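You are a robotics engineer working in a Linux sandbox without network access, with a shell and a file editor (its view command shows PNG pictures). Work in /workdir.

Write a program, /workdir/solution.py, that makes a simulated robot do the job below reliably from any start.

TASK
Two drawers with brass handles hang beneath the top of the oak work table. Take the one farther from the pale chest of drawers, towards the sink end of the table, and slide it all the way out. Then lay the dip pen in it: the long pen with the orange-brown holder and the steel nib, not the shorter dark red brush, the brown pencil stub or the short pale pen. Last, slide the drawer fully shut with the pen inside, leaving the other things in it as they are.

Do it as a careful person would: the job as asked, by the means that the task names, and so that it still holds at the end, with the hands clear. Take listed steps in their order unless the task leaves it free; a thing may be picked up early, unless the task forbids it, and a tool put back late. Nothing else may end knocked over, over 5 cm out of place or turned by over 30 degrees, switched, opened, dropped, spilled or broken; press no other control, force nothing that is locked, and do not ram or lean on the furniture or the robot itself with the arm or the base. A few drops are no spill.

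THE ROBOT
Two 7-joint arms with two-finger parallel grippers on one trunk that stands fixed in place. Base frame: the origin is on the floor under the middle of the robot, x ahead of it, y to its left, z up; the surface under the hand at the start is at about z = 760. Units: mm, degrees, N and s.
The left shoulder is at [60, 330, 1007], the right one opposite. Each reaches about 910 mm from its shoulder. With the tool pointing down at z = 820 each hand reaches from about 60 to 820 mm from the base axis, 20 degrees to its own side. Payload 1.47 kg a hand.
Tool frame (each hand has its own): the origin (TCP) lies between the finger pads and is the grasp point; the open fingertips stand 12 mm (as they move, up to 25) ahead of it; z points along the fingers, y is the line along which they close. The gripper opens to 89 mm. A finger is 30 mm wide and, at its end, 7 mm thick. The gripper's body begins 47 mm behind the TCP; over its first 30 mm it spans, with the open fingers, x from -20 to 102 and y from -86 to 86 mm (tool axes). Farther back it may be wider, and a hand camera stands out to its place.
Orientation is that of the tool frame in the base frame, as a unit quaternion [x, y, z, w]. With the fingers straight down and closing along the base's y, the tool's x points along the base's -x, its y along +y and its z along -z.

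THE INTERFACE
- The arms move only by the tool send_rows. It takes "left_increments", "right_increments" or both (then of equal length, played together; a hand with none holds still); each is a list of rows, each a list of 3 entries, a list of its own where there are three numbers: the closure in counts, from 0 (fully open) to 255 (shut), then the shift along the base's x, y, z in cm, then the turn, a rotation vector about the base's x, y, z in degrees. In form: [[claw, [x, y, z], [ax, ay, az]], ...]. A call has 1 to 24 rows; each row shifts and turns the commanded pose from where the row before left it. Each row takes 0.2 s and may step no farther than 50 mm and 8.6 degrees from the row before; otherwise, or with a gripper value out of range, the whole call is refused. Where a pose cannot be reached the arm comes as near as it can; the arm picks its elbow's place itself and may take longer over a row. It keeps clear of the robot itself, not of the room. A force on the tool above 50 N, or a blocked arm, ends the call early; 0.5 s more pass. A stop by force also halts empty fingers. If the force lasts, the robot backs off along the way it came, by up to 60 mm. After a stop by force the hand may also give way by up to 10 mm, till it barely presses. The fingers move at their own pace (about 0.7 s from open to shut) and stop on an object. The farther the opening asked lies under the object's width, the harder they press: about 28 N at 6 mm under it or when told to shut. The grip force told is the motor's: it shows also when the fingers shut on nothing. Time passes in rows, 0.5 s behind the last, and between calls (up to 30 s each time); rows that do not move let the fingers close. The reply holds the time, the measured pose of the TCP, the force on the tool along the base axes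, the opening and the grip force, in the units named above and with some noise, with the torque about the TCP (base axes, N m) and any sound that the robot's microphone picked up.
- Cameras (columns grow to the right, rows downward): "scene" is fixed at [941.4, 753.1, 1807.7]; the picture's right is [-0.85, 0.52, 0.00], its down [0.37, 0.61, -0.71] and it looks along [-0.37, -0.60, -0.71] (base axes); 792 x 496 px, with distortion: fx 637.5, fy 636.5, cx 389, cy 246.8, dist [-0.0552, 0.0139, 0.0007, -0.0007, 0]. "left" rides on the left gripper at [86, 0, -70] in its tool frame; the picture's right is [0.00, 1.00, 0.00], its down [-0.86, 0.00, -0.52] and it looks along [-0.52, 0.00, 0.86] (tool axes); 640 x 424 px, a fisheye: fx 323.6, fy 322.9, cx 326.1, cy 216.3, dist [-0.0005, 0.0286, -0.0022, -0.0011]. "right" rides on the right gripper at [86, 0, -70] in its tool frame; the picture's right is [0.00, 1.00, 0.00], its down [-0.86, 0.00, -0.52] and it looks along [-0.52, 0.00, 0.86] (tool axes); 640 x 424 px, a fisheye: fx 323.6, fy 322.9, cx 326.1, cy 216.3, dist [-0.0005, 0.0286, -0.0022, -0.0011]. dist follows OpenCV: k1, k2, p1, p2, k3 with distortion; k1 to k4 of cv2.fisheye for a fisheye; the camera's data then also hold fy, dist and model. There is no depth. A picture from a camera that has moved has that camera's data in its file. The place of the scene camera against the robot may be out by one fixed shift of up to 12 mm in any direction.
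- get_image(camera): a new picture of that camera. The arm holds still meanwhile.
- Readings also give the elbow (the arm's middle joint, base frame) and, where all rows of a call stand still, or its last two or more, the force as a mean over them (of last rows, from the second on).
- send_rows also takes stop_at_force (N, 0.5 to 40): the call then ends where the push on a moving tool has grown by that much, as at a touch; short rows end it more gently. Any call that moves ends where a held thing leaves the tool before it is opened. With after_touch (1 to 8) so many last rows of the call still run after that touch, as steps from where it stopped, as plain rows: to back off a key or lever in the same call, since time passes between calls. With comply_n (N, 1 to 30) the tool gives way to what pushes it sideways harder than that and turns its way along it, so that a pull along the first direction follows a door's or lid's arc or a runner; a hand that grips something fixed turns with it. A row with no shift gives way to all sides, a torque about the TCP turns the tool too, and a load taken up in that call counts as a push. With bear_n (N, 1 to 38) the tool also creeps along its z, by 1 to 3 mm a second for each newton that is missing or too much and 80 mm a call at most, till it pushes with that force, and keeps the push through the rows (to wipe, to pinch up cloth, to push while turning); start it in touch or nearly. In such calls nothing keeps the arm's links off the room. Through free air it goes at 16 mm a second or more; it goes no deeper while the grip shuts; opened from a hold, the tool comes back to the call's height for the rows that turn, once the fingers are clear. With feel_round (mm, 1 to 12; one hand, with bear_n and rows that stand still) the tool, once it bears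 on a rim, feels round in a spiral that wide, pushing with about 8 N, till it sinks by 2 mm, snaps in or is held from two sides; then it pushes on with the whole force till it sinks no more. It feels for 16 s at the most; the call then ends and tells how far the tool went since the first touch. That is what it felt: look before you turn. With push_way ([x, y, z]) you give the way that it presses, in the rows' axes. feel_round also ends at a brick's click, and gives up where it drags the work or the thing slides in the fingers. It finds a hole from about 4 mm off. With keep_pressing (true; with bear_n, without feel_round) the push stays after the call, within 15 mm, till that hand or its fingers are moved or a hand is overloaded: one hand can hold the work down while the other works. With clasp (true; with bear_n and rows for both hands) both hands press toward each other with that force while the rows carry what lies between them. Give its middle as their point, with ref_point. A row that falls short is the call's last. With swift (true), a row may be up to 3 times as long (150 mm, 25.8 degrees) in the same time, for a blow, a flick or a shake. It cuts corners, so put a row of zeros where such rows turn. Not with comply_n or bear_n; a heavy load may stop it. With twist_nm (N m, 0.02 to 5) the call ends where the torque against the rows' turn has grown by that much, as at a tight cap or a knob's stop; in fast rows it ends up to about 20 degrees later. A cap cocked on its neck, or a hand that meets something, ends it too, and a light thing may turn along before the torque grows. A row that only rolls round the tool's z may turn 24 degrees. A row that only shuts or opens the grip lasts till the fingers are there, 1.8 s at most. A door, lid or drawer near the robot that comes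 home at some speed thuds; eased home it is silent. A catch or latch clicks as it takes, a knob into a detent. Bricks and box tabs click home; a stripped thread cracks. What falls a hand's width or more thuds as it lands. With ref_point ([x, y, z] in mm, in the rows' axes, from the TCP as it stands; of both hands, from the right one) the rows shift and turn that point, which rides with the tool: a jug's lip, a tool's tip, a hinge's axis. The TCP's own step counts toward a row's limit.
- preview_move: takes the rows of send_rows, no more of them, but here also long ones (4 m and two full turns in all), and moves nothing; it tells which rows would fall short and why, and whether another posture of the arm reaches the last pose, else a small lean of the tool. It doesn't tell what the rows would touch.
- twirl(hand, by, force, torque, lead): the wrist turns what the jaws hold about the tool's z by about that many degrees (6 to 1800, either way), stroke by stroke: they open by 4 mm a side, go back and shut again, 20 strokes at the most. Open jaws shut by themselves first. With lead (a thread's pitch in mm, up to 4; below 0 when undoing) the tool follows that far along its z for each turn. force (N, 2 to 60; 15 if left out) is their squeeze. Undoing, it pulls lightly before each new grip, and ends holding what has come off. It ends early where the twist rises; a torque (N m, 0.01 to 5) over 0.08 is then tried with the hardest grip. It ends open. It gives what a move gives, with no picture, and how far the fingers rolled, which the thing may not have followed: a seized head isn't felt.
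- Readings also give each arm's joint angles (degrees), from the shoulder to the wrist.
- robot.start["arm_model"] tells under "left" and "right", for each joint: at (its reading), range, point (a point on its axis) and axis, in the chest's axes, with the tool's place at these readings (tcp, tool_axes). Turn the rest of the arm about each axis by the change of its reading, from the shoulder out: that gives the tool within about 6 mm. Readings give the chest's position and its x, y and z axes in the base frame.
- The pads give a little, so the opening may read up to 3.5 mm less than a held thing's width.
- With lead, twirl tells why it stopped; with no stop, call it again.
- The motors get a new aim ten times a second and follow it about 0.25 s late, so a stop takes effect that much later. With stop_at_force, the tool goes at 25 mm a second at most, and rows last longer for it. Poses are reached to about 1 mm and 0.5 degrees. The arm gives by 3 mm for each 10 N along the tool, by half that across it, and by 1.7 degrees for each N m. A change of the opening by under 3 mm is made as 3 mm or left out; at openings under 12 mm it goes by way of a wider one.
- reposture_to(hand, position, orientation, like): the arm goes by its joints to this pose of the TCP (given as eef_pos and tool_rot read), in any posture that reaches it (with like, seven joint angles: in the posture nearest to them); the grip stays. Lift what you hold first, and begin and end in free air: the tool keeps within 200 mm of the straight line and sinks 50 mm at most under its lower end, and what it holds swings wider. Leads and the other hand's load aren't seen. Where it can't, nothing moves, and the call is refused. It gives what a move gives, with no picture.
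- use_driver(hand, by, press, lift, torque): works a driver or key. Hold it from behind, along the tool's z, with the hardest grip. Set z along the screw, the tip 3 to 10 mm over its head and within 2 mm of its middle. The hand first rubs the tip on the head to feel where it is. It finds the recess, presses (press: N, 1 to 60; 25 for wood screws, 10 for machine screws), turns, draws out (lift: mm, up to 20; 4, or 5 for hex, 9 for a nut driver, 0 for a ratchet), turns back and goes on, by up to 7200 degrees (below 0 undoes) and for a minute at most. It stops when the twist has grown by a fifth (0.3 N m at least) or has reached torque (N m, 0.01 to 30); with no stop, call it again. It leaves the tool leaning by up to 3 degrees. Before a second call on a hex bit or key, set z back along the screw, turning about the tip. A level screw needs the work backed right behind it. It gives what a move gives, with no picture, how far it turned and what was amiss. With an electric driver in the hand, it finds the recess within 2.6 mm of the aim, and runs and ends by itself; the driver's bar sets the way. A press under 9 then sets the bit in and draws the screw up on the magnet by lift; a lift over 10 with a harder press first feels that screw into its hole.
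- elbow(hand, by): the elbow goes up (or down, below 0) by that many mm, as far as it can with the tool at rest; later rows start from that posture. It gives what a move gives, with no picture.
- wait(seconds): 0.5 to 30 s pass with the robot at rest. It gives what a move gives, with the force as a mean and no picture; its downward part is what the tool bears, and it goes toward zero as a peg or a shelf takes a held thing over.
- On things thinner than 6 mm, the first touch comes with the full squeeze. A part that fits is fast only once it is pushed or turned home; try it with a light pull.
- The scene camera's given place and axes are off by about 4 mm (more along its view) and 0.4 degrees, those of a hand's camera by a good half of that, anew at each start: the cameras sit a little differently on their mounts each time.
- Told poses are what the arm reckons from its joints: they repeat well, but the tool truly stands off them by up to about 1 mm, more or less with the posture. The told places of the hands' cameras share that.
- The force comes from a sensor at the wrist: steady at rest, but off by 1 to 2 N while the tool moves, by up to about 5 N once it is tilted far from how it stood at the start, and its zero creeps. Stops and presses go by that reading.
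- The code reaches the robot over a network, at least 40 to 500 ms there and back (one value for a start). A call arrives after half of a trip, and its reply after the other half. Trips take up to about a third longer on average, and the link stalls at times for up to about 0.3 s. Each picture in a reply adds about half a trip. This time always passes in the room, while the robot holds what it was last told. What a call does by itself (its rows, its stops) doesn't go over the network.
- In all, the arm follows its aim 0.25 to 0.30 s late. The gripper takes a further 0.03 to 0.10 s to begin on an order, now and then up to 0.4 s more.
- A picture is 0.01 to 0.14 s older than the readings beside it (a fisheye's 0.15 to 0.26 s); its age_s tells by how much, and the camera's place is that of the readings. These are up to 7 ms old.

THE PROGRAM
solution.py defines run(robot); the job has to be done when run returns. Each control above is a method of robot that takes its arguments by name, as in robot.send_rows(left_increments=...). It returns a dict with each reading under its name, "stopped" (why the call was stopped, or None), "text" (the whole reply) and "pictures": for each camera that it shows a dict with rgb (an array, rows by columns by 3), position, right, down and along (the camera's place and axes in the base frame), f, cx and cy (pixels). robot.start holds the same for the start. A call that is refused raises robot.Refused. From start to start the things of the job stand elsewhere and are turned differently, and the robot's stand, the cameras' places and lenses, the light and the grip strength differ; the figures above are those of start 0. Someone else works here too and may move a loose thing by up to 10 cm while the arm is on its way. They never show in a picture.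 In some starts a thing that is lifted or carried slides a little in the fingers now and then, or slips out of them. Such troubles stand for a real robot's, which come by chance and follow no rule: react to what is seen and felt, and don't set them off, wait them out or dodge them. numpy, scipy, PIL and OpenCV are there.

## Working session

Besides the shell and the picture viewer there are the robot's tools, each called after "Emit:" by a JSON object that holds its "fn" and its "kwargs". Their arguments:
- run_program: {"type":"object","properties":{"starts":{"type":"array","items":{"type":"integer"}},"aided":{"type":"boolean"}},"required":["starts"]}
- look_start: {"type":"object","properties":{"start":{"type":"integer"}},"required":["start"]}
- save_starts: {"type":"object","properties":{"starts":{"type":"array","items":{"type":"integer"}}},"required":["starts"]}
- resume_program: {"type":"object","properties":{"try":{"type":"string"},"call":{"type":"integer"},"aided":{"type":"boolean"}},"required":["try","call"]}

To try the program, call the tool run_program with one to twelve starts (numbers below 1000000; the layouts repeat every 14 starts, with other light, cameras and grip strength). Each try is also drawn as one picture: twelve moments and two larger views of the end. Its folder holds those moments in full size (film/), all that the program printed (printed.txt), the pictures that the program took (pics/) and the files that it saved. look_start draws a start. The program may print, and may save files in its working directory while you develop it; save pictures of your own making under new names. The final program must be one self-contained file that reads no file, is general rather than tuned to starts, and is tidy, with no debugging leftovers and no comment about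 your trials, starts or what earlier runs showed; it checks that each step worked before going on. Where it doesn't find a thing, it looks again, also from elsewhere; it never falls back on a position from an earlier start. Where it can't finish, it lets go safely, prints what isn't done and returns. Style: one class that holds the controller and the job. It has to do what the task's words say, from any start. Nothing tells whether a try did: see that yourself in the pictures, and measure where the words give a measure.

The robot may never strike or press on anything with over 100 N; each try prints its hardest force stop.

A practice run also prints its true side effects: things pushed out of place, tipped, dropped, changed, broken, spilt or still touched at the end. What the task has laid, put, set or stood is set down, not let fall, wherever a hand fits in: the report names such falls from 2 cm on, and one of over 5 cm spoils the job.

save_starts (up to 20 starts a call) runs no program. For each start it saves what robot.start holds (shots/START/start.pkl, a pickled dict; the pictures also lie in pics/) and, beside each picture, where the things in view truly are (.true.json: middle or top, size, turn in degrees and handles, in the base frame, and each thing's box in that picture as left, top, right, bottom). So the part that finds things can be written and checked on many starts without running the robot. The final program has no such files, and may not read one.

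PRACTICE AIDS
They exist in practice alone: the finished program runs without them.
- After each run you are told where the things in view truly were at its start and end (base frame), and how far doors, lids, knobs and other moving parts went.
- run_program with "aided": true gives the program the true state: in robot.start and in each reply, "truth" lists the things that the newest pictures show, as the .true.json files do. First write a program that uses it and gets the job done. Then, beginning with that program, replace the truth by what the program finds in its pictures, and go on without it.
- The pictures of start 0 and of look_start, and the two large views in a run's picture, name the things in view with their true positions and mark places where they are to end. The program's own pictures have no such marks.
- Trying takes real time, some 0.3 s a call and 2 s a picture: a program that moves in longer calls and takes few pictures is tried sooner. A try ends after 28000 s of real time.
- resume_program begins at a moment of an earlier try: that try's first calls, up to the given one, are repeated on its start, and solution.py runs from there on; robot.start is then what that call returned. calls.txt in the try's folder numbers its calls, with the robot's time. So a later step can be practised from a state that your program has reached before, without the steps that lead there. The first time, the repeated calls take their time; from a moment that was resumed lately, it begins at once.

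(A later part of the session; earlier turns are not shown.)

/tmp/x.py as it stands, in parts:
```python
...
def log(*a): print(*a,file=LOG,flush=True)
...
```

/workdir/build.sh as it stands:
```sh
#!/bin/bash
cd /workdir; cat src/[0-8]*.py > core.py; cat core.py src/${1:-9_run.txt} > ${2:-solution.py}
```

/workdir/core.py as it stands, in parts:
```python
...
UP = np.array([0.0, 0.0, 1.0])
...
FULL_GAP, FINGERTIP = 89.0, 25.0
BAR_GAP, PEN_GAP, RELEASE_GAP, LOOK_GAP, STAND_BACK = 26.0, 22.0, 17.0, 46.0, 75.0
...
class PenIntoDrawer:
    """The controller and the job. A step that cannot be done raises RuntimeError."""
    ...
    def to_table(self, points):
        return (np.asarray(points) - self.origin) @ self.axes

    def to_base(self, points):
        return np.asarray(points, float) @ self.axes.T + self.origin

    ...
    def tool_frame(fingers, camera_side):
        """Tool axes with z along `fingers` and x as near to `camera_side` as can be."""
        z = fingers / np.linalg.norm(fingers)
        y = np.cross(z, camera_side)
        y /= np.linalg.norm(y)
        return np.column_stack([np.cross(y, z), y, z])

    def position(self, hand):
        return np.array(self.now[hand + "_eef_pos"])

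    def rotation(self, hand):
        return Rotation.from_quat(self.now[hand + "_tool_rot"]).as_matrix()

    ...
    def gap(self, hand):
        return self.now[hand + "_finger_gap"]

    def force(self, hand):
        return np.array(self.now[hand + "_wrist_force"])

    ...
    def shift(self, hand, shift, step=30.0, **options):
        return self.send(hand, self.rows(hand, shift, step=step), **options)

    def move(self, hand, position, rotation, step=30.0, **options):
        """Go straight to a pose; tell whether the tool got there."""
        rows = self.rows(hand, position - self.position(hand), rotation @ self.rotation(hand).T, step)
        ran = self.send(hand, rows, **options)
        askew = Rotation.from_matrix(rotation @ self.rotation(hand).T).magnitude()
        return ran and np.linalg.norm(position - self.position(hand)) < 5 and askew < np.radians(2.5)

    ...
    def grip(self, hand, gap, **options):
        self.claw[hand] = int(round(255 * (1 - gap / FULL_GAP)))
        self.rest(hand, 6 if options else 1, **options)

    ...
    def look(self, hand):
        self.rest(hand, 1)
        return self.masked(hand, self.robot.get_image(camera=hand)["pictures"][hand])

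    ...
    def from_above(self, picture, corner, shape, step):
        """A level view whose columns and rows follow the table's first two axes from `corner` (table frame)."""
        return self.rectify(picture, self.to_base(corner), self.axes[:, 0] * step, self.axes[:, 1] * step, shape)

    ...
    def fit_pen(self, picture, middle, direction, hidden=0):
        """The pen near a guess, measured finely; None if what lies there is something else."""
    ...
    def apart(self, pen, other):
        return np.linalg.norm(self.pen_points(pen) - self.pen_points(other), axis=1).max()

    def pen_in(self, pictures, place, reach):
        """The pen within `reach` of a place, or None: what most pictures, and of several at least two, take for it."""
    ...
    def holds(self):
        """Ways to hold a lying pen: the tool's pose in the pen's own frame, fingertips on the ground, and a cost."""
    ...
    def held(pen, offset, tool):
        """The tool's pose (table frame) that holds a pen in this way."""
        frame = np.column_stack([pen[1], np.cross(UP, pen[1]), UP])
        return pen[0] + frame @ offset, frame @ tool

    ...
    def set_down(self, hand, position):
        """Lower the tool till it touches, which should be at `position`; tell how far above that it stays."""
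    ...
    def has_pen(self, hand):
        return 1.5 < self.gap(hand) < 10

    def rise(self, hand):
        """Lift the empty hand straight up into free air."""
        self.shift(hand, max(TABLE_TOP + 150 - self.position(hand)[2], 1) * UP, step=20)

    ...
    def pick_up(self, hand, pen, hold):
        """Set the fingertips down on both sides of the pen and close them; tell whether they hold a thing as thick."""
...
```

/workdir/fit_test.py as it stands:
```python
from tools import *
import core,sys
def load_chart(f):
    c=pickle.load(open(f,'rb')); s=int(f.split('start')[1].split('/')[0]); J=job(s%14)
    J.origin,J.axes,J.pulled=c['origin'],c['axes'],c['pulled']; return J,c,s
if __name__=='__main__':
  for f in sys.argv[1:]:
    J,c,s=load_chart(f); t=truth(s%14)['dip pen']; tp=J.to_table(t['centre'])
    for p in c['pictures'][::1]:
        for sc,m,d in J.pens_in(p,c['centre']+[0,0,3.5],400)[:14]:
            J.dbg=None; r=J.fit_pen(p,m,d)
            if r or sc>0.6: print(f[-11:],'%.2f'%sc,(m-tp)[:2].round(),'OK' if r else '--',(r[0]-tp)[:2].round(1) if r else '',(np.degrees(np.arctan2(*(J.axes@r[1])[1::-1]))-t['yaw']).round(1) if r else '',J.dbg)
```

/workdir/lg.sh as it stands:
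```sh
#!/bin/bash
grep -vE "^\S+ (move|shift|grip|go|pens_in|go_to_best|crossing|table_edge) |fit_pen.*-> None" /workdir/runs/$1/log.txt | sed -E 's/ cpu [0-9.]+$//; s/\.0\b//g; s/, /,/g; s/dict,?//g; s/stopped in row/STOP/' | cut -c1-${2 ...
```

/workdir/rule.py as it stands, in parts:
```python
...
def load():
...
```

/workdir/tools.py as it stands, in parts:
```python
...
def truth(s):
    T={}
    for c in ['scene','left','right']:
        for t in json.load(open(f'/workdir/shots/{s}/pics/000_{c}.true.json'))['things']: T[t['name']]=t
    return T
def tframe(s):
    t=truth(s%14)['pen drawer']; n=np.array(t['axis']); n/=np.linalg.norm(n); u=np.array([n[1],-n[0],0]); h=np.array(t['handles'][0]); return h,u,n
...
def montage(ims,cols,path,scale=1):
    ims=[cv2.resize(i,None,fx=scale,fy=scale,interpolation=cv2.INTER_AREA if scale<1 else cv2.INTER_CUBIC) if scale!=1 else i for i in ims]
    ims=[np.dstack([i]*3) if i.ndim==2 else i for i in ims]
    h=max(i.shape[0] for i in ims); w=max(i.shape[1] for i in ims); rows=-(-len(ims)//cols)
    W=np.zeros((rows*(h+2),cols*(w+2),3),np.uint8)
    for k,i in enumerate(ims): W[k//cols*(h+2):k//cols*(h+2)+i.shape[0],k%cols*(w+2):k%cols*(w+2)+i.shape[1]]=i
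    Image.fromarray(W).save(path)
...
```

```bash
cd /workdir && for s in 14 18 19; do echo == $s; ./lg.sh 011_start$s 175 | grep -vE "fit_pen|measure_bar|take_bar|slide" | sed -n '4,$p'; done
```

```text
== 14
91.2 chart ((),[0,134.5,646])  -> None 
134 chart ((),[-452.8,-300,760])  -> None 
134 find_pen (None)  -> ([-498.3,-274.8,763.5],[-0.95,-0.31,0]) 
167.6 plan_transfer (([-498.3,-274.8,763.5],[-0.95,-0.31,0]),())  -> (right,([45,-0,21.5],[0,0,-1],[-1,0,0]),([-10,136,649.5],[-1,-0,-0]),820) 
172.6 confirm_pen   -> None [-541.2,-288.2,899.7] [0,0.5,0.4] 46.1 [-54,24,34,102,-15,59,-77] 
191.4 chart ((),[-541.2,-288.2,760])  -> None 
191.4 find_pen ([-541.2,-288.2,899.7])  -> ([-496.7,-273,763.5],[-0.95,-0.32,0]) 
227.9 plan_transfer (([-496.7,-273,763.5],[-0.95,-0.32,0]),(([45,-0,21.5],arr)))  -> (right,([-10,-0,21.5],[0,0,-1],[1,0,0]),([-50,133,649.5],[1,0,0]),820) 
231.5 confirm_pen   -> ([-497,-272.3,763.5],[-0.95,-0.32,0]) [-487.6,-269.9,899.4] [-0.4,0.1,0.5] 46.1 [17,27,-41,100,20,60,84] 
242.5 set_down (right,[593.8,-504.3,785])  -> 0.1 [-487.4,-269.5,785.1] [-0.8,0.4,0.9] 22 [13,37,-35,104,28,48,79] STOP 19 (right hand): the force on the tool change
243.6 pick_up   -> True [-487.4,-269.5,785.1] [-0.3,0.3,0.1] 7.6 [13,37,-35,104,28,48,79] 
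DROP 0.9615000000001601
282.7 chart ((),[-64.2,127.1,646])  -> None 
282.7 find_pen ([-64.2,127.1,820])  -> ([-54.2,167.2,649.5],[1,-0.04,0]) 
315.9 plan_transfer (([-54.2,167.2,649.5],[1,-0.04,0]),(([45,-0,21.5],arr),([-10,-0,21.5],arr)))  -> (left,([10,-0,21.5],[0,0,-1],[-1,0,0]),([-20,136,649.5],[1,0,0]),707) 
319.3 confirm_pen   -> None [-45,167.1,785.9] [-0.1,0.1,0.2] 46.4 [-20,46,50,100,-43,54,-88] 
335 chart ((),[-45,167.1,646])  -> None 
384 chart ((),[-45,167.1,646])  -> None 
384 find_pen ([-45,167.1,785.9])  -> ([-54,167.1,649.5],[1,-0.03,0]) 
423.4 plan_transfer (([-54,167.1,649.5],[1,-0.03,0]),(([45,-0,21.5],arr),([-10,-0,21.5],arr),([10,-0,21.5],arr)))  -> (left,([28,-0,21.5],[0,0,-1],[1,0,0]),([-60,142,649.5],[1
428.1 confirm_pen   -> None [-26,166.6,785.3] [-0.1,0,-0.2] 46.1 [32,35,-13,101,11,46,57] 
444.1 chart ((),[-26,166.6,646])  -> None 
488.3 chart ((),[-26,166.6,646])  -> None 
527.6 chart ((),[0,134.5,646])  -> None 
575.6 chart ((),[-452.8,-300,760])  -> None 
615.8 chart ((),[-272.8,-280,760])  -> None 
657.8 chart ((),[-632.8,-300,760])  -> None 
699 chart ((),[-452.8,-110,760])  -> None 
740.9 chart ((),[-52.8,-150,760])  -> None 
787 chart ((),[-26,166.6,646])  -> None 
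787 find_pen ([-26,166.6,785.3])  -> ([-56,169.2,649.5],[1,-0.06,0]) 
820.6 plan_transfer (([-56,169.2,649.5],[1,-0.06,0]),(([45,-0,21.5],arr),([-10,-0,21.5],arr),([10,-0,21.5],arr),([28,-0,21.5],arr)))  -> (left,([45,-0,21.5],[0,0,-1],[1,0,0]),
824.1 confirm_pen   -> None [-11.5,166.6,786.4] [-0.1,0.2,0.1] 45.7 [26,36,-9,99,7,46,56] 
840.6 chart ((),[-11.5,166.6,646])  -> None 
879.4 chart ((),[-11.5,166.6,646])  -> None 
926.8 chart ((),[0,134.5,646])  -> None 
974 chart ((),[-452.8,-300,760])  -> None 
1012.8 chart ((),[-272.8,-280,760])  -> None 
1051.7 chart ((),[-632.8,-300,760])  -> None 
1094.4 chart ((),[-452.8,-110,760])  -> None 
1135.2 chart ((),[-52.8,-150,760])  -> None 
1181.5 chart ((),[-11.5,166.6,646])  -> None 
1222.6 chart ((),[-11.5,166.6,646])  -> None 
1262.9 chart ((),[0,134.5,646])  -> None 
1262.9 find_pen ([-11.5,166.6,786.4])  -> ([-55.5,165.9,649.5],[1,-0.01,0]) 
1339.4 work_drawer (0)  -> left ORIGIN [746.2,34.5,0] [-0.7134  0.7008  0.    ] [753.3,27.4,679.9] 0 
== 18
89.1 chart ((),[0,134.9,646])  -> None 
135.5 chart ((),[-454.8,-300,760])  -> None 
175.4 chart ((),[-274.8,-280,760])  -> None 
216.8 chart ((),[-634.8,-300,760])  -> None 
257.8 chart ((),[-454.8,-110,760])  -> None 
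298.7 chart ((),[-54.8,-150,760])  -> None 
343.8 chart ((),[0,134.9,646])  -> None 
390.9 chart ((),[-454.8,-300,760])  -> None 
424.5 chart ((),[-483.9,-471.4,760])  -> None 
424.5 find_pen (None)  -> ([-485.8,-468.7,763.5],[0.08,1,0]) 
446.8 plan_transfer (([-485.8,-468.7,763.5],[0.08,1,0]),())  -> (right,([24.5,-0,24.1],[-0.21,0,-0.98],[-0.98,0,0.21]),([-20,139,649.5],[-1,-0,-0]),823.6) 
451.7 confirm_pen   -> ([-487.2,-468.6,763.5],[0.07,1,0]) [-484.2,-443.9,903] [0,-0.3,0] 45.8 [-1,54,-41,60,30,64,14] 
462.1 set_down (right,[716.5,-626.4,787.6])  -> 1.4 [-485.2,-444.3,789] [0.1,-0.5,1] 22 [-1,61,-36,67,33,51,12] STOP 17 (right hand): the force on the tool change
463.3 pick_up   -> True [-485.1,-444.2,789.8] [0.3,-0.3,2.1] 5.9 [-1,61,-36,67,33,51,12] 
DROP 0.81849999999979
501.5 chart ((),[-44,105.2,646])  -> None 
541.2 chart ((),[-44,105.2,646])  -> None 
580.5 chart ((),[0,134.9,646])  -> None 
633.1 chart ((),[-454.8,-300,760])  -> None 
662.7 chart ((),[-491.3,-466.3,760])  -> None 
662.7 find_pen ([-44,105.2,823.5])  -> ([-491.3,-463.3,763.5],[0.06,1,0]) 
688.2 plan_transfer (([-491.3,-463.3,763.5],[0.06,1,0]),(([24.5,-0,24.1],arr)))  -> (right,([45,-0,21.5],[0,0,-1],[-1,0,0]),([-20,136,649.5],[-1,-0,-0]),820) 
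693.1 confirm_pen   -> ([-488.8,-468,763.5],[0.04,1,0]) [-489.2,-419.1,900.1] [0.3,0.3,-0.1] 45.8 [-24,54,-0,47,0,79,24] 
703.5 set_down (right,[700.4,-612.6,785])  -> 1.7 [-486.9,-422.9,786.7] [0.2,0.3,0.7] 22 [-24,61,-0,54,0,66,23] STOP 17 (right hand): the force on the tool change
704.7 pick_up   -> True [-487,-422.9,786.6] [0.5,0.5,0] 6.6 [-24,61,-0,54,0,66,23] 
727.1 set_down (right,[601.6,80.8,671])  -> 1.3 [-65.9,135.6,672.3] [0.3,0,0.5] 6.6 [26,68,19,62,-22,53,2] STOP 17 (right hand): the force on the tool change
727.1 carry   -> True [-65.9,135.6,672.3] [0.3,0,0.5] 6.6 [26,68,19,62,-22,53,2] STOP 17 (right hand): the force on the tool change
735.4 lies_in_drawer (right,([-20,136,649.5],[-1,-0,-0]))  -> True [-65.9,135.5,910] [0.3,0.3,-0.2] 88.9 [26,50,22,56,-16,77,-1] 
787.6 work_drawer (0)  -> left ORIGIN [746.2,33.8,0] [-0.7091  0.7051  0.    ] [753.3,26.7,679.3] 0 
== 19
105 chart ((),[0,135.4,646])  -> None 
139.5 chart ((),[-355.8,-300,760])  -> None 
139.5 find_pen (None)  -> ([-358.3,-341.8,763.5],[-1,0.01,0]) 
173.8 plan_transfer (([-358.3,-341.8,763.5],[-1,0.01,0]),())  -> (right,([10,-0,21.5],[0,0,-1],[-1,0,0]),([-20,136,649.5],[-1,-0,-0]),820) 
178.9 confirm_pen   -> ([-357.8,-346.3,763.5],[-1,0.01,0]) [-368,-341.4,900.3] [0.1,0,0.2] 45.7 [-11,35,-12,80,8,66,-68] 
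191.2 set_down (right,[656.5,-544.5,785])  -> 0.4 [-368,-346.5,785.4] [-0.1,0,1] 21.6 [-12,44,-10,84,9,52,-69] STOP 20 (right hand): the force on the tool change
192.3 pick_up   -> False [-368,-346.5,785.4] [0,-0.1,0.3] 0 [-12,44,-10,84,9,52,-69] 
212.8 chart ((),[-368,-346.5,760])  -> None 
212.8 find_pen ([-368,-346.5,785.4])  -> ([-375.5,-283.4,763.5],[-1,0,0]) 
245.8 plan_transfer (([-375.5,-283.4,763.5],[-1,0,0]),(([10,-0,21.5],arr)))  -> (right,([28,-0,21.5],[0,0,-1],[1,0,0]),([-20,136,649.5],[-1,-0,-0]),820) 
249.4 confirm_pen   -> ([-372,-284.9,763.5],[-1,0,0]) [-403.8,-283.7,900.4] [-0.2,-0.3,0] 46.1 [36,49,-76,98,50,75,84] 
260.7 set_down (right,[590.3,-523.7,785])  -> 0.2 [-399.6,-284.7,785.2] [-0.2,-0.3,0.4] 22 [32,58,-66,101,59,64,81] STOP 19 (right hand): the force on the tool change
261.8 pick_up   -> True [-399.6,-284.7,785.1] [0,-0.2,0.1] 7.6 [32,58,-66,101,59,64,81] 
DROP 0.9230000000003202
303.1 chart ((),[-47.5,122.6,646])  -> None 
303.1 find_pen ([-47.5,122.6,819.4])  -> ([-29,124.9,649.5],[-1,0.01,0]) 
341.9 plan_transfer (([-29,124.9,649.5],[-1,0.01,0]),(([10,-0,21.5],arr),([28,-0,21.5],arr)))  -> (right,([-10,-0,21.5],[0,0,-1],[-1,0,0]),([-20,136,649.5],[-1,-0,-0]),696) 
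346 confirm_pen   -> ([-32,123.6,649.5],[-1,0.02,0]) [-18.9,124.3,786.3] [-0.2,-0.2,-0.3] 46.1 [21,44,19,86,-16,53,0] 
359.1 set_down (right,[569.5,32.2,671])  -> 3.3 [-21.6,122.7,674.3] [0.1,0.1,1.5] 22 [23,56,15,85,-19,41,3] STOP 8 (right hand): the force on the tool changed
360.2 pick_up   -> True [-21.9,123.6,673.9] [0.5,-0.4,1.2] 6.8 [24,56,15,85,-19,41,3] 
369.1 set_down (right,[569.1,49.6,671])  -> 2.9 [-10.1,135.7,673.9] [0.2,0,0.1] 6.8 [25,58,16,81,-19,43,2] STOP 13 (right hand): the force on the tool change
369.1 carry   -> True [-10.1,135.7,673.9] [0.2,0,0.1] 6.8 [25,58,16,81,-19,43,2] STOP 13 (right hand): the force on the tool change
377.7 lies_in_drawer (right,([-20,136,649.5],[-1,-0,-0]))  -> True [-9.9,135.7,909.3] [-0.2,-0.1,-0.1] 88.9 [22,37,20,77,-13,68,-2] 
432.4 work_drawer (0)  -> left ORIGIN [677,-34,0] [-0.7065  0.7077  0.    ] [684,-41.1,682.7] 0 
```

```bash
cd /workdir && grep -n -A6 "463.3 pick_up" runs/011_start18/log.txt | cut -c1-250; grep -E "pens_in|fit_pen" runs/011_start18/log.txt | awk '$1<391' | grep -E "\[-4[789][0-9.]+, -4[5-8]" | sed -E 's/ cpu [0-9.]+$//; s/\.0\b//g; s/, /,/g; s/dict,?//g' | cut -c1-190 | head -24; python3 - <<'E'
from fit_test import *
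ims=[]
for k in (2,8):
    J,c,s=load_chart('runs/011_start18/chart%d.pkl'%k)
    for p in c['pictures']:
        col,val=J.from_above(p,np.array([-590,-600,763.5]),(390,315),1/1.5)
        ims.append((col*(0.4+0.6*val[...,None])).clip(0,255).astype(np.uint8))
    print([J.to_table(p['position']).round() for p in c['pictures']])
montage(ims,4,'/tmp/a.png')
E
```

```text
366:463.3 pick_up   -> True [-485.1, -444.2, 789.8] [0.3, -0.3, 2.1] 5.9 [-1.0, 61.0, -36.0, 67.0, 33.0, 51.0, 12.0]  cpu 0.0
367-464.9 shift (right,[0.0, 0.0, 33.8]) {'step': 8} -> True [-485.3, -444.3, 823.0] [0.1, -0.2, 0.1] 3.5 [-1.0, 58.0, -37.0, 66.0, 31.0, 55.0, 12.0]  cpu 0.0
368-466.1 move (right,[586.5, -339.9, 823.6],arr) {'step': 20} -> False [-468.3, -397.8, 822.3] [0.0, -0.3, 0.1] 0.0 [7.0, 51.0, -38.0, 81.0, 30.0, 48.0, 13.0] stopped in row 3 (right hand): the held thing left the tool; cpu 0.0
369-474.0 move (right,[744.4, -32.3, 823.6],arr) {'step': 20} -> True [-46.3, -44.9, 822.3] [0.0, 0.0, 0.1] 0.0 [28.0, 59.0, -11.0, 54.0, 17.0, 56.0, -30.0]  cpu 0.0
370-DROP 0.81849999999979
371-477.1 move (right,[637.6, 73.9, 823.6],arr) {'step': 20} -> True [-44.0, 105.1, 823.5] [0.2, -0.1, 0.2] 0.0 [42.0, 48.0, -11.0, 75.0, 14.0, 46.0, -19.0]  cpu 0.0
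372-478.3 grip (right,25)  -> None [-44.0, 105.2, 823.5] [0.3, 0.0, 0.0] 24.8 [42.0, 48.0, -11.0, 75.0, 14.0, 46.0, -19.0]  cpu 0.0
390.9 pens_in ([-454.8,-300,763.5],400)  -> ((48,[-483,-463]),(28,[-533,-219]),(21,[-582,-220]),(19,[-476,-388])) 
390.9 fit_pen ([-482.5,-463,763.5],[0.1,0.99,0])  -> ([-483.9,-471.4,763.5],[0.09,1,0]) [-14.  42.  39.  38.   0.  41.  35.  31.  50.] 
390.9 fit_pen ([-483.9,-471.4,763.5],[0.09,1,0]) {'hidden': 1} -> ([-483.9,-471.4,763.5],[0.09,1,0]) [-14.  42.  39.  38.   0.  41.  35.  31.  50.] 
390.9 fit_pen ([-483.9,-471.4,763.5],[0.09,1,0]) {'hidden': 1} -> ([-485,-473.8,763.5],[0.08,1,0]) [-16.  42.  39.  38.  -6.  41.  30.  32.  38.] 
390.9 fit_pen ([-483.9,-471.4,763.5],[0.09,1,0]) {'hidden': 1} -> ([-484.3,-471.4,763.5],[0.08,1,0]) [-18.  44.  39.  38.  -3.  43.  36.  40.  47.] 
390.9 fit_pen ([-483.9,-471.4,763.5],[0.09,1,0]) {'hidden': 1} -> ([-484,-472.9,763.5],[0.08,1,0]) [-19.  40.  38.  35. -10.  41.  28.  34.  37.] 
[array([-454., -364., 1050.]), array([-418., -331., 1050.]), array([-490., -307., 1050.]), array([-446., -269., 1050.])]
[array([-398., -331., 1050.]), array([-409., -281., 1050.]), array([-466., -334., 1049.]), array([-477., -277., 1050.])]
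```

View /tmp/a.png

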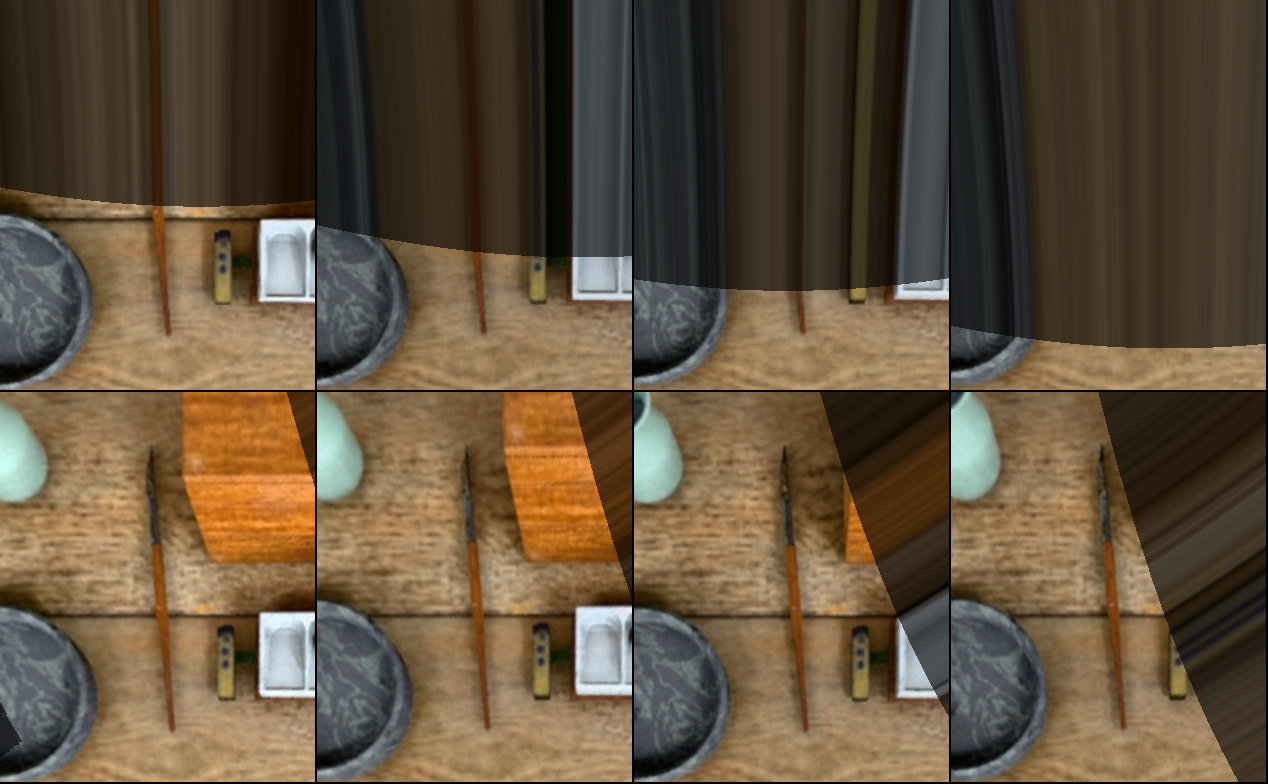

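```bash
cd /workdir && python3 - <<'E'
import glob,re
for f in sorted(glob.glob('runs/*/log.txt')):
    L=open(f).read().split('\n'); hold=None
    for i,l in enumerate(L):
        if ' plan_transfer ' in l:
            m=re.search(r'-> \((\w+),\((\[.*?\]),(\[.*?\]),(\[.*?\])',l); hold=m and (m[1][0],m[2],m[3],m[4])
        if ' pick_up ' in l and '-> True' in l:
            g=[]
            for k in L[i:i+8]:
                m=re.search(r'\] \[[-\d., ]+\] ([\d.]+) \[',k)
                if m and not re.match(r'\S+ (grip|chart)',k): g.append(m[1]+('L' if 'left the tool' in k else ''))
            sd=re.search(r'-> ([-\d.]+)',[x for x in L[:i] if ' set_down ' in x][-1])
            print(f[5:-8],re.sub(r'\.0\b| ','',' '.join(hold or ())),'touch',sd[1],' '.join(g[:6]))
from tools import *
for s in range(14):
    h,u,n=tframe(s); t=truth(s)['dip pen']; c=t['centre']-h; a=np.radians(t['yaw'])
    print(s,round(c@u),round(c@n-10),np.round([np.cos(a)*u[0]+np.sin(a)*u[1],np.cos(a)*n[0]+np.sin(a)*n[1]],1),round((np.array([130,0,0])-h)@u),end=' | ')
E
```

```text
007_start4 r[28.7,-0,25.4][-0.41,0,-0.91][-0.91,0,0.41] touch 0.4 6.4 6.0 6.0 6.0 6.0 6.0
007_start5 r[10,-0,21.5][0,0,-1][1,0,0] touch 0.1 7.7 7.7 7.7 7.7 7.7 7.7
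008_start3 r[45,-0,21.5][0,0,-1][1,0,0] touch 0.1 6.9 6.9 6.9 0.0L 0.0L 16.8
008_start3 r[10,-0,21.5][0,0,-1][1,0,0] touch 0.1 7.6 7.6 7.6 7.6 7.6 7.6
009_start1 r[-10,-0,21.5][0,0,-1][-1,0,0] touch 0.1 7.7 7.7 7.7 7.7 7.7 7.7
009_start2 r[-10,-0,21.5][0,0,-1][-1,0,0] touch 0.1 7.6 7.6 7.6 7.6 7.6 7.6
009_start6 r[-6.5,-0,24.1][0.21,0,-0.98][0.98,0,0.21] touch 0.2 7.6 7.2 7.2 0.0L 0.0L 16.7
009_start7 r[-10,-0,21.5][0,0,-1][1,0,0] touch 0.3 7.5 7.5 7.5 7.2 7.2 7.2
009_start8 r[10,-0,21.5][0,0,-1][1,0,0] touch 0.8 7.5 7.5 7.5 7.5 7.5 7.5
010_start10 r[-10,-0,21.5][0,0,-1][1,0,0] touch 0.2 7.6 7.6 7.6 7.6 7.6 7.6
010_start11 r[13.5,3.3,26.5][0.21,-0.15,-0.97][0.98,0.03,0.21] touch 0.3 7.2 7.2 0.0L 0.0L 16.8 16.8
010_start11 r[-10,-0,21.5][0,0,-1][1,0,0] touch 0.9 7.6 7.6 7.2 7.2 7.2 7.2
010_start12 r[10,-0,21.5][0,0,-1][1,0,0] touch 0.0 7.5 7.5 7.5 7.5 7.5 7.5
010_start13 r[-10,-0,21.5][0,0,-1][1,0,0] touch -0.2 7.6 7.6 7.6 7.6 7.6 7.6
010_start6 r[13.5,-0,24.1][0.21,0,-0.98][0.98,0,0.21] touch 0.0 7.6 0.0L 0.0L 16.7 16.7 16.7
010_start6 r[-6.5,-0,24.1][0.21,0,-0.98][0.98,0,0.21] touch -0.1 7.6 7.6 7.6 7.2 7.2 7.2
010_start9 r[10,-0,21.5][0,0,-1][1,0,0] touch 0.9 7.6 7.6 7.6 7.6 7.6 7.6
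011_start14 r[-10,-0,21.5][0,0,-1][1,0,0] touch 0.1 7.6 7.6 7.6 7.6 7.6
011_start18 r[24.5,-0,24.1][-0.21,0,-0.98][-0.98,0,0.21] touch 1.4 5.9 3.5 0.0L 0.0 0.0
011_start18 r[45,-0,21.5][0,0,-1][-1,0,0] touch 1.7 6.6 6.6 6.6 6.6 6.6 6.6
011_start19 r[28,-0,21.5][0,0,-1][1,0,0] touch 0.2 7.6 7.6 7.6 7.6 7.6
011_start19 r[-10,-0,21.5][0,0,-1][-1,0,0] touch 3.3 6.8 6.8 6.8 6.8 6.8 6.8
0 -496 -277 [-0.9 -0.3] -458 | 1 -397 -301 [1.  0.1] -458 | 2 -376 -279 [ 0. -1.] -458 | 3 -368 -323 [-0.8  0.6] -259 | 4 -490 -473 [0.1 1. ] -458 | 5 -359 -344 [-1.  0.] -359 | 6 -359 -327 [ 0.9 -0.4] -458 | 7 -409 -352 [-1.  -0.2] -308 | 8 -316 -270 [-0.2 -1. ] -420 | 9 -365 -238 [-0.1  1. ] -458 | 10 -240 -267 [-0.6 -0.8] -458 | 11 -261 -275 [ 0.8 -0.6] -408 | 12 -314 -273 [1.  0.3] -408 | 13 -558 -301 [ 1.  -0.1] -408 | 
```

```bash
cd /workdir && head -c 900 base_probe.py; echo; grep -E "confirm_pen|work_drawer" runs/010_start10/log.txt | cut -c1-220; grep -n "get_image" runs/010_start10/calls.txt | tail -7; python3 - <<'E'
import pickle,glob
c=pickle.load(open(sorted(glob.glob('runs/010_start10/chart*.pkl'))[-1],'rb')); print(c['origin'].tolist(),c['axes'].tolist())
E
```

```text
import numpy as np
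from scipy.spatial.transform import Rotation as Rot
Z=np.array([0,0,1.])
def frame(z,x):
    z=np.array(z,float); z/=np.linalg.norm(z); x=np.array(x,float); x=x-z*(x@z); x/=np.linalg.norm(x); return np.column_stack([x,np.cross(z,x),z])
class B:
    def __init__(s,robot):
        s.r=robot; s.s=robot.start; s.claw={'left':0,'right':0}
    def pose(s,h): return np.array(s.s[h+'_eef_pos']),Rot.from_quat(s.s[h+'_tool_rot']).as_matrix()
    def rows(s,h,p,R,step=40,turn=8):
        p0,R0=s.pose(h); d=np.array(p)-p0; w=np.degrees(Rot.from_matrix(R@R0.T).as_rotvec())
        n=int(max(1,np.ceil(np.linalg.norm(d)/step),np.ceil(np.linalg.norm(w)/turn)))
        return [[s.claw[h],(d/10/n).tolist(),(w/n).tolist()]]*n
    def show(s,h,tag=''):
        print(tag,s.s['time'],h,s.s[h+'_eef_pos'],'F',s.s[h+'_wrist_force'],'gap',s.s[h+'_finger_gap'],s.s[h+'_finger_force'],'q',s.s[h+'_
74.9 work_drawer (320.0)  -> left ORIGIN [743.7, 28.8, 0.0] [-0.7125  0.7017  0.    ] [750.8, 21.8, 683.4] 318.25829251786956  cpu 4.0
189.0 confirm_pen   -> ([-238.3, -261.9, 763.5],[-0.63, -0.78, 0.0]) [-231.0, -255.2, 899.8] [0.6, -0.2, -0.1] 46.0 [8.0, 61.0, -19.0, 37.0, 17.0, 84.0, 80.0]  cpu 0.1
322.3 work_drawer (0)  -> left ORIGIN [748.1, 34.6, 0.0] [-0.7125  0.7017  0.    ] [755.3, 27.6, 680.0] 0.0  cpu 5.1
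124:124 243.8 s get_image
127:127 245.8 s get_image
130:130 247.7 s get_image
136:136 284.3 s get_image
139:139 286.2 s get_image
153:153 317.7 s get_image
156:156 320.3 s get_image
[743.7099999487757, 28.782097279199753, 0.0] [[0.7016557939706074, -0.7125160677398625, 0.0], [0.7125160677398625, 0.7016557939706074, 0.0], [0.0, 0.0, 1.0]]
```

```bash
cd /workdir && python3 - <<'E'
import pickle
c=pickle.load(open('runs/010_start9/chart6.pkl','rb'))
open('src/9_grip.txt','w').write('''
PenIntoDrawer.arm_model=lambda s,h:None
def run(robot):
    J=PenIntoDrawer(robot); J.origin=np.array(%s); J.axes=np.array(%s); J.pulled=320; h='right'; J.claw[h]=int(255*(1-46/89))
    d=np.array([-0.07,1,0]); pen=(np.array([-362,-236.7,763.5]),d/np.linalg.norm(d))
    H=list(J.holds()); keys=list(itertools.product((-10, 10, 28, 45), (-1, 1), (0, -12, 12, -24, 24, -36, 36), (0, -9, 9)))
    for place,pitch,roll in [(10,12,0),(28,-12,0),(10,-12,0),(28,12,0),(10,12,9),(28,-24,0),(45,24,0),(45,0,0),(45,-12,0),(10,0,9)]:
        hold=H[keys.index((place,1,pitch,roll))][:2]
        p,R=J.held(pen,*hold); J.grip(h,LOOK_GAP); J.move(h,J.to_base(p+115*UP),J.axes@R)
        seen=J.fit_pen(J.look(h),*pen,hidden=1)
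        if seen and J.apart(seen,pen)<20: pen=seen
        ok=J.pick_up(h,pen,hold); p,R=J.held(pen,*hold); here=J.position(h)
        out=[(place,pitch,roll),seen is not None,ok,'dz %%.1f'%%(here[2]-p[2]),'F',J.force(h)[2],J.gap(h)]
        J.shift(h,35*UP,step=8); out.append(J.gap(h))
        for v in ([60,80,0],[-60,-80,0],[80,0,0],[-80,0,0]):
            if J.has_pen(h): J.shift(h,J.axes@v,step=20); out.append(J.gap(h))
        print(*out)
        if J.has_pen(h): J.set_down(h,here)
        J.grip(h,RELEASE_GAP); J.shift(h,30*UP,step=5); J.rise(h)
        if not out[-1]>1.5:
            J.grip(h,FULL_GAP); q=J.pen_in([J.look(h)],pen[0],130)
            if not q: return
            pen=q
'''%(c['origin'].tolist(),c['axes'].tolist()))
E
./build.sh 9_grip.txt
```

```text
(no output)
```

Emit:
{"fn": "resume_program", "kwargs": {"try": "010_start9", "call": 157}}

```text
start 9: the program ran to its end; ended at 698 s after 185 calls; force stops 0; side effects: none; picture: runs/012_start9/film.png
truly, at the start (base frame, mm): pen drawer middle [906.0, -128.0, 665.0], slid to 0.0 (shut 0.0, open 320.0); dip pen middle [653.0, -391.0, 764.0], turned 139.0 degrees; brown pencil stub middle [470.0, -470.0, 762.0], turned -135.0 degrees; fine red brush middle [513.0, -513.0, 761.0], turned -135.0 degrees; natural sponge middle [849.0, -459.0, 779.0]; watercolour block middle [931.0, -245.0, 765.0], turned -132.0 degrees; slant palette middle [784.0, -525.0, 772.0], turned -135.0 degrees; cut glass dish middle [851.0, -458.0, 774.0], turned -135.0 degrees
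truly, at the end (base frame, mm): pen drawer middle [680.0, 98.0, 665.0], slid to 319.8 (shut 0.0, open 320.0); dip pen middle [607.0, -311.0, 764.0], turned 141.0 degrees; pen drawer inside top [668.0, 110.0, 646.0], turned -135.0 degrees; brown pencil stub middle [470.0, -470.0, 762.0], turned -135.0 degrees; fine red brush middle [513.0, -513.0, 761.0], turned -135.0 degrees; slant palette middle [784.0, -525.0, 772.0], turned -135.0 degrees; natural sponge middle [849.0, -459.0, 779.0]; wooden cover middle [782.0, -526.0, 763.0], turned -135.0 degrees; cut glass dish middle [851.0, -458.0, 774.0], turned -135.0 degrees; gamboge lump middle [782.0, -542.0, 776.0], turned -135.0 degrees; gilt ink stick middle [727.0, -580.0, 764.0], turned -135.0 degrees; brass hook middle [833.0, -565.0, 812.0], turned to -0.0 degrees (shut 0.0, open 80.0); watercolour block middle [931.0, -245.0, 765.0], turned -132.0 degrees; brass drawer pull middle [836.0, -557.0, 779.0], turned to 0.0 degrees (shut 0.0, open 85.0); slate inkstone middle [612.0, -661.0, 770.0], turned -135.0 degrees; quill pen middle [379.0, -604.0, 763.0], turned -135.0 degrees
truly, parts that move: pen drawer slides from 0 (shut) to 320 (open) mm: 0 at the start, 0 to 319.8 on the way, 319.8 at the end; supply drawer slides from 0 (shut) to 320 (open) mm: 0 at the start, 0 to 0 on the way, 0 at the end; brass hook turns from 0 (shut) to 80 (open) degrees: -0 at the start, -0 to -0 on the way, -0 at the end; brass drawer pull turns from 0 (shut) to 85 (open) degrees: 0 at the start, 0 to 0 on the way, 0 at the end; embosser lever turns from 0 (shut) to 50 (open) degrees: -0 at the start, -0 to -0 on the way, -0 at the end; colour box lid turns from 0 (shut) to 100 (open) degrees: -0 at the start, -0 to -0 on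 the way, -0 at the end; colour box drawer slides from 0 (shut) to 110 (open) mm: 0 at the start, 0 to 0 on the way, 0 at the end; right ribbon tab turns from 0 (shut) to 50 (open) degrees: -1 at the start, -1 to -1 on the way, -1 at the end
(10, 12, 0) True True dz 0.8 F 0.3 7.2 7.2 7.2 7.2 7.2 7.2
(28, -12, 0) True True dz 0.7 F 0.0 7.6 7.6 7.6 7.6 7.6 7.6
(10, -12, 0) True True dz 0.8 F -0.1 7.2 7.2 7.2 7.2 7.2 7.2
(28, 12, 0) True True dz 0.9 F 0.4 7.2 0.0
(10, 12, 9) True True dz 0.7 F 0.7 7.2 7.2 7.2 7.2 7.2 0.0
(28, -24, 0) True True dz 0.9 F -0.2 7.2 7.2 7.2 7.2 7.2 7.2
(45, 24, 0) True True dz 0.8 F 0.3 5.6 5.6 0.0
(45, 0, 0) True True dz 0.8 F 0.1 6.8 6.8 6.8 0.0
(45, -12, 0) True True dz 0.6 F 0.0 6.0 6.0 6.0 6.0 6.0 6.0
(10, 0, 9) True True dz 0.3 F 0.3 7.2 7.2 7.2 7.2 7.2 7.2
```

```bash
cd /workdir && python3 - <<'E'
s=open('src/9_grip.txt').read()
i=s.index('[(10,12,0),'); j=s.index(']:',i)
s=s[:i]+'[(-10,0,0),(28,12,0),(10,0,0),(45,0,0)]*3'+s[j+1:]
s=s.replace("for v in ([60,80,0],[-60,-80,0],[80,0,0],[-80,0,0]):","shots.append(robot.get_image(camera=h)['pictures'][h]['rgb'][:330,230:420])\n        for v in ([60,80,0],[-60,-80,0],[80,0,0],[-80,0,0])*2:")
s=s.replace("        print(*out)\n","        print(*out); shots.append(robot.get_image(camera=h)['pictures'][h]['rgb'][:330,230:420]); cv2.imwrite('held.png',np.hstack(shots)[...,::-1])\n")
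s=s.replace("    H=list","    shots=[]\n    H=list")
s=s.replace("J.has_pen(h): J.set_down(h,here)","J.has_pen(h): J.set_down(h,here)\n        else: J.move(h,here+35*UP,J.rotation(h))")
open('src/9_grip.txt','w').write(s)
E
./build.sh 9_grip.txt
```

```text
(no output)
```

Emit:
{"fn": "resume_program", "kwargs": {"try": "010_start9", "call": 157}}

```text
start 9: the program ran to its end; ended at 436 s after 46 calls; force stops 0; side effects: dip pen was let fall 3 cm into its place; picture: runs/013_start9/film.png
truly, at the start (base frame, mm): pen drawer middle [906.0, -128.0, 665.0], slid to 0.0 (shut 0.0, open 320.0); dip pen middle [653.0, -391.0, 764.0], turned 139.0 degrees; brown pencil stub middle [470.0, -470.0, 762.0], turned -135.0 degrees; fine red brush middle [513.0, -513.0, 761.0], turned -135.0 degrees; natural sponge middle [849.0, -459.0, 779.0]; watercolour block middle [931.0, -245.0, 765.0], turned -132.0 degrees; slant palette middle [784.0, -525.0, 772.0], turned -135.0 degrees; cut glass dish middle [851.0, -458.0, 774.0], turned -135.0 degrees
truly, at the end (base frame, mm): pen drawer middle [680.0, 98.0, 665.0], slid to 319.8 (shut 0.0, open 320.0); dip pen middle [626.0, -297.0, 764.0], turned 138.0 degrees; pen drawer inside top [668.0, 110.0, 646.0], turned -135.0 degrees; fine red brush middle [513.0, -513.0, 761.0], turned -135.0 degrees; brown pencil stub middle [470.0, -470.0, 762.0], turned -135.0 degrees; slant palette middle [784.0, -525.0, 772.0], turned -135.0 degrees; wooden cover middle [782.0, -526.0, 763.0], turned -135.0 degrees; gamboge lump middle [782.0, -542.0, 776.0], turned -135.0 degrees; natural sponge middle [849.0, -459.0, 779.0]; gilt ink stick middle [727.0, -580.0, 764.0], turned -135.0 degrees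; cut glass dish middle [851.0, -458.0, 774.0], turned -135.0 degrees; brass hook middle [833.0, -565.0, 812.0], turned to -0.0 degrees (shut 0.0, open 80.0); brass drawer pull middle [836.0, -557.0, 779.0], turned to 0.0 degrees (shut 0.0, open 85.0); slate inkstone middle [612.0, -661.0, 770.0], turned -135.0 degrees; colour box lid middle [893.0, -615.0, 832.0], turned to -0.0 degrees (shut 0.0, open 100.0); colour box drawer middle [880.0, -602.0, 771.0], slid to 0.0 (shut 0.0, open 110.0)
truly, parts that move: pen drawer slides from 0 (shut) to 320 (open) mm: 0 at the start, 0 to 319.8 on the way, 319.8 at the end; brass hook turns from 0 (shut) to 80 (open) degrees: -0 at the start, -0 to -0 on the way, -0 at the end; brass drawer pull turns from 0 (shut) to 85 (open) degrees: 0 at the start, 0 to 0 on the way, 0 at the end; colour box drawer slides from 0 (shut) to 110 (open) mm: 0 at the start, 0 to 0 on the way, 0 at the end; colour box lid turns from 0 (shut) to 100 (open) degrees: -0 at the start, -0 to -0 on the way, -0 at the end; bulldog clip jaw turns from 0 (shut) to 32 (open) degrees: -0 at the start, -0 to -0 on the way, -0 at the end
(-10, 0, 0) True True dz 1.1 F 0.3 7.6 7.6 7.6 7.6 7.6 7.6 7.6 7.6 7.6 7.6
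(28, 12, 0) True True dz 1.0 F 0.3 7.2 7.2 5.2 0.0
```

```bash
cd /workdir && ls runs/013_start9 runs/013_start9/pics | head -30; python3 -c "
from PIL import Image
a=Image.open('runs/013_start9/held.png'); a.resize((a.width*3//2,a.height*3//2),Image.LANCZOS).save('/tmp/a.png')"
```

```text
runs/013_start9:
calls.txt
film
film.png
held.png
pics
printed.txt
solution.py

runs/013_start9/pics:
186_right.json
186_right.png
190_right.json
190_right.png
197_right.json
197_right.png
207_right.json
207_right.png
217_right.json
217_right.png
225_right.json
225_right.png
228_right.json
228_right.png
235_right.json
235_right.png
```

View /tmp/a.png

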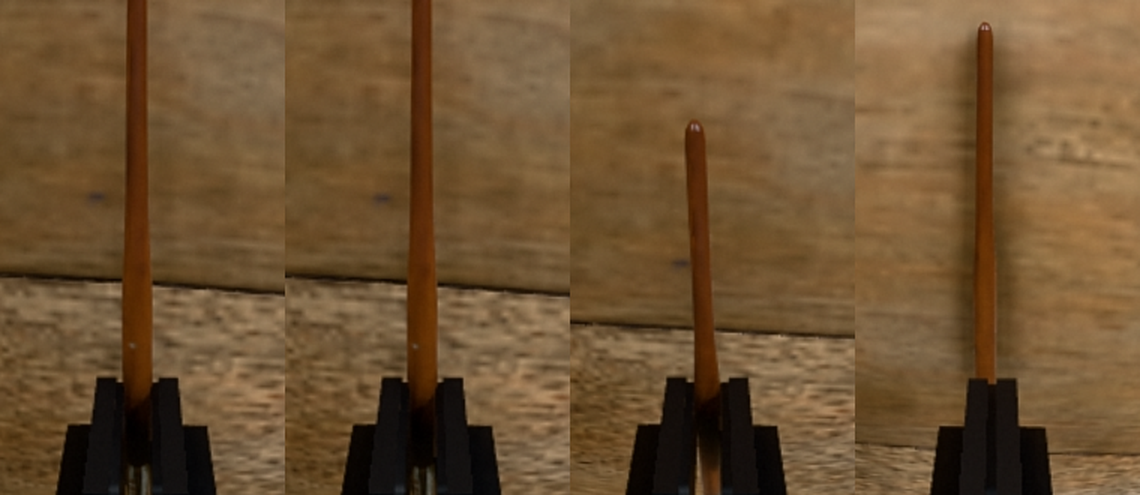

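```bash
cd /workdir && python3 - <<'E'
import pickle
c=pickle.load(open('runs/010_start9/chart6.pkl','rb'))
open('src/9_grip.txt','w').write('''
PenIntoDrawer.arm_model=lambda s,h:None
def run(robot):
    J=PenIntoDrawer(robot); J.origin=np.array(%s); J.axes=np.array(%s); J.pulled=320; h='right'; J.claw[h]=int(255*(1-46/89))
    d=np.array([-0.07,1,0]); pen=(np.array([-362,-236.7,763.5]),d/np.linalg.norm(d)); shots=[[],[],[]]
    tool=J.tool_frame(-UP,[1,0,0])
    def shot(k): shots[k].append(robot.get_image(camera=h)['pictures'][h]['rgb'][:330,290:364])
    for place,press in [(-30,1),(-20,1),(-10,1),(0,1),(10,1),(20,1),(30,1),(45,1),(-20,0),(0,0),(10,0),(20,0),(30,0)]:
        hold=(np.array([place,0,21.5]),tool)
        p,R=J.held(pen,np.array([15,0,21.5]),tool); J.grip(h,LOOK_GAP); J.move(h,J.to_base(p+135*UP),J.axes@R)
        seen=J.fit_pen(J.look(h),*pen,hidden=1)
        if seen and J.apart(seen,pen)<20: pen=seen
        p,R=J.held(pen,*hold); J.grip(h,PEN_GAP); J.move(h,J.to_base(p+40*UP),J.axes@R); t=J.set_down(h,J.to_base(p))
        if press: J.shift(h,-1.0*UP)
        f0=J.force(h)[2]; J.grip(h,0); here=J.position(h)
        out=[(place,press),seen is not None,'dz %%.1f %%.1f'%%(t,here[2]-p[2]),'F',f0,J.force(h)[2],'|',J.gap(h)]; shot(0)
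        J.shift(h,35*UP,step=8); out.append(J.gap(h)); shot(1)
        for v in ([40,40,0],[-40,-40,0],[60,0,0],[-60,0,0])*3:
            if J.has_pen(h): J.shift(h,J.axes@v,step=25)
        if J.has_pen(h): J.now=robot.wait(seconds=15)
        print(*out,J.gap(h)); shot(2); cv2.imwrite('held.png',np.vstack([np.hstack(s) for s in shots])[...,::-1])
        lost=not J.has_pen(h)
        if not lost: J.set_down(h,here)
        J.grip(h,RELEASE_GAP); J.shift(h,30*UP,step=5)
        if lost:
            J.grip(h,FULL_GAP); J.move(h,J.to_base(pen[0]+200*UP+20*pen[1]),J.rotation(h)); q=J.pen_in([J.look(h)],pen[0],130)
            if not q: return
            pen=q
'''%(c['origin'].tolist(),c['axes'].tolist()))
E
./build.sh 9_grip.txt
```

```text
(no output)
```

Emit:
{"fn": "resume_program", "kwargs": {"try": "010_start9", "call": 157}}

```text
start 9: the program ran to its end; ended at 999 s after 364 calls; force stops 0; side effects: none; picture: runs/014_start9/film.png
truly, at the start (base frame, mm): pen drawer middle [906.0, -128.0, 665.0], slid to 0.0 (shut 0.0, open 320.0); dip pen middle [653.0, -391.0, 764.0], turned 139.0 degrees; brown pencil stub middle [470.0, -470.0, 762.0], turned -135.0 degrees; fine red brush middle [513.0, -513.0, 761.0], turned -135.0 degrees; natural sponge middle [849.0, -459.0, 779.0]; watercolour block middle [931.0, -245.0, 765.0], turned -132.0 degrees; slant palette middle [784.0, -525.0, 772.0], turned -135.0 degrees; cut glass dish middle [851.0, -458.0, 774.0], turned -135.0 degrees
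truly, at the end (base frame, mm): pen drawer middle [680.0, 98.0, 665.0], slid to 319.8 (shut 0.0, open 320.0); dip pen middle [640.0, -361.0, 764.0], turned 132.0 degrees; pen drawer inside top [668.0, 110.0, 646.0], turned -135.0 degrees; brown pencil stub middle [470.0, -470.0, 762.0], turned -135.0 degrees; fine red brush middle [513.0, -513.0, 761.0], turned -135.0 degrees; slant palette middle [784.0, -525.0, 772.0], turned -135.0 degrees; natural sponge middle [849.0, -459.0, 779.0]; wooden cover middle [782.0, -526.0, 763.0], turned -135.0 degrees; gamboge lump middle [782.0, -542.0, 776.0], turned -135.0 degrees; cut glass dish middle [851.0, -458.0, 774.0], turned -135.0 degrees; gilt ink stick middle [727.0, -580.0, 764.0], turned -135.0 degrees; brass hook middle [833.0, -565.0, 812.0], turned to -0.0 degrees (shut 0.0, open 80.0); slate inkstone middle [612.0, -661.0, 770.0], turned -135.0 degrees; watercolour block middle [931.0, -245.0, 765.0], turned -132.0 degrees; colour box lid middle [893.0, -615.0, 832.0], turned to -0.0 degrees (shut 0.0, open 100.0); quill pen middle [379.0, -604.0, 763.0], turned -135.0 degrees
truly, parts that move: pen drawer slides from 0 (shut) to 320 (open) mm: 0 at the start, 0 to 319.8 on the way, 319.8 at the end; brass hook turns from 0 (shut) to 80 (open) degrees: -0 at the start, -0 to -0 on the way, -0 at the end; brass drawer pull turns from 0 (shut) to 85 (open) degrees: 0 at the start, 0 to 0 on the way, 0 at the end; colour box drawer slides from 0 (shut) to 110 (open) mm: 0 at the start, 0 to 0 on the way, 0 at the end; colour box lid turns from 0 (shut) to 100 (open) degrees: -0 at the start, -0 to -0 on the way, -0 at the end; right ribbon tab turns from 0 (shut) to 50 (open) degrees: -1 at the start, -1 to -1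 on the way, -1 at the end; bulldog clip jaw turns from 0 (shut) to 32 (open) degrees: -0 at the start, -0 to -0 on the way, -0 at the end; supply drawer slides from 0 (shut) to 320 (open) mm: 0 at the start, 0 to 0 on the way, 0 at the end
(-30, 1) True dz 0.8 0.6 F 2.3 2.6 | 7.6 7.6 0.0
(-20, 1) True dz 0.9 0.5 F 2.1 2.7 | 7.6 7.6 7.6
(-10, 1) True dz 0.9 0.6 F 2.2 2.1 | 7.6 7.6 0.0
(0, 1) True dz 1.0 0.7 F 2.1 2.2 | 7.6 7.6 7.2
(10, 1) True dz 1.0 0.7 F 2.2 2.3 | 7.6 7.6 7.6
(20, 1) True dz 1.0 0.7 F 2.3 2.2 | 7.6 7.6 7.6
(30, 1) True dz 1.1 0.7 F 2.3 2.0 | 7.6 0.0 0.0
(45, 1) True dz 0.9 0.6 F 2.1 2.0 | 6.8 6.8 6.8
(-20, 0) True dz 0.9 0.8 F 0.6 0.0 | 7.6 7.6 0.0
(0, 0) True dz 0.8 0.8 F 0.3 0.1 | 7.6 7.6 7.2
(10, 0) True dz 0.9 0.8 F 0.6 0.1 | 7.6 7.6 7.6
(20, 0) True dz 0.9 0.8 F 0.6 -0.1 | 7.6 7.6 7.6
(30, 0) True dz 0.9 0.9 F 0.0 -0.2 | 7.6 7.6 0.0
```

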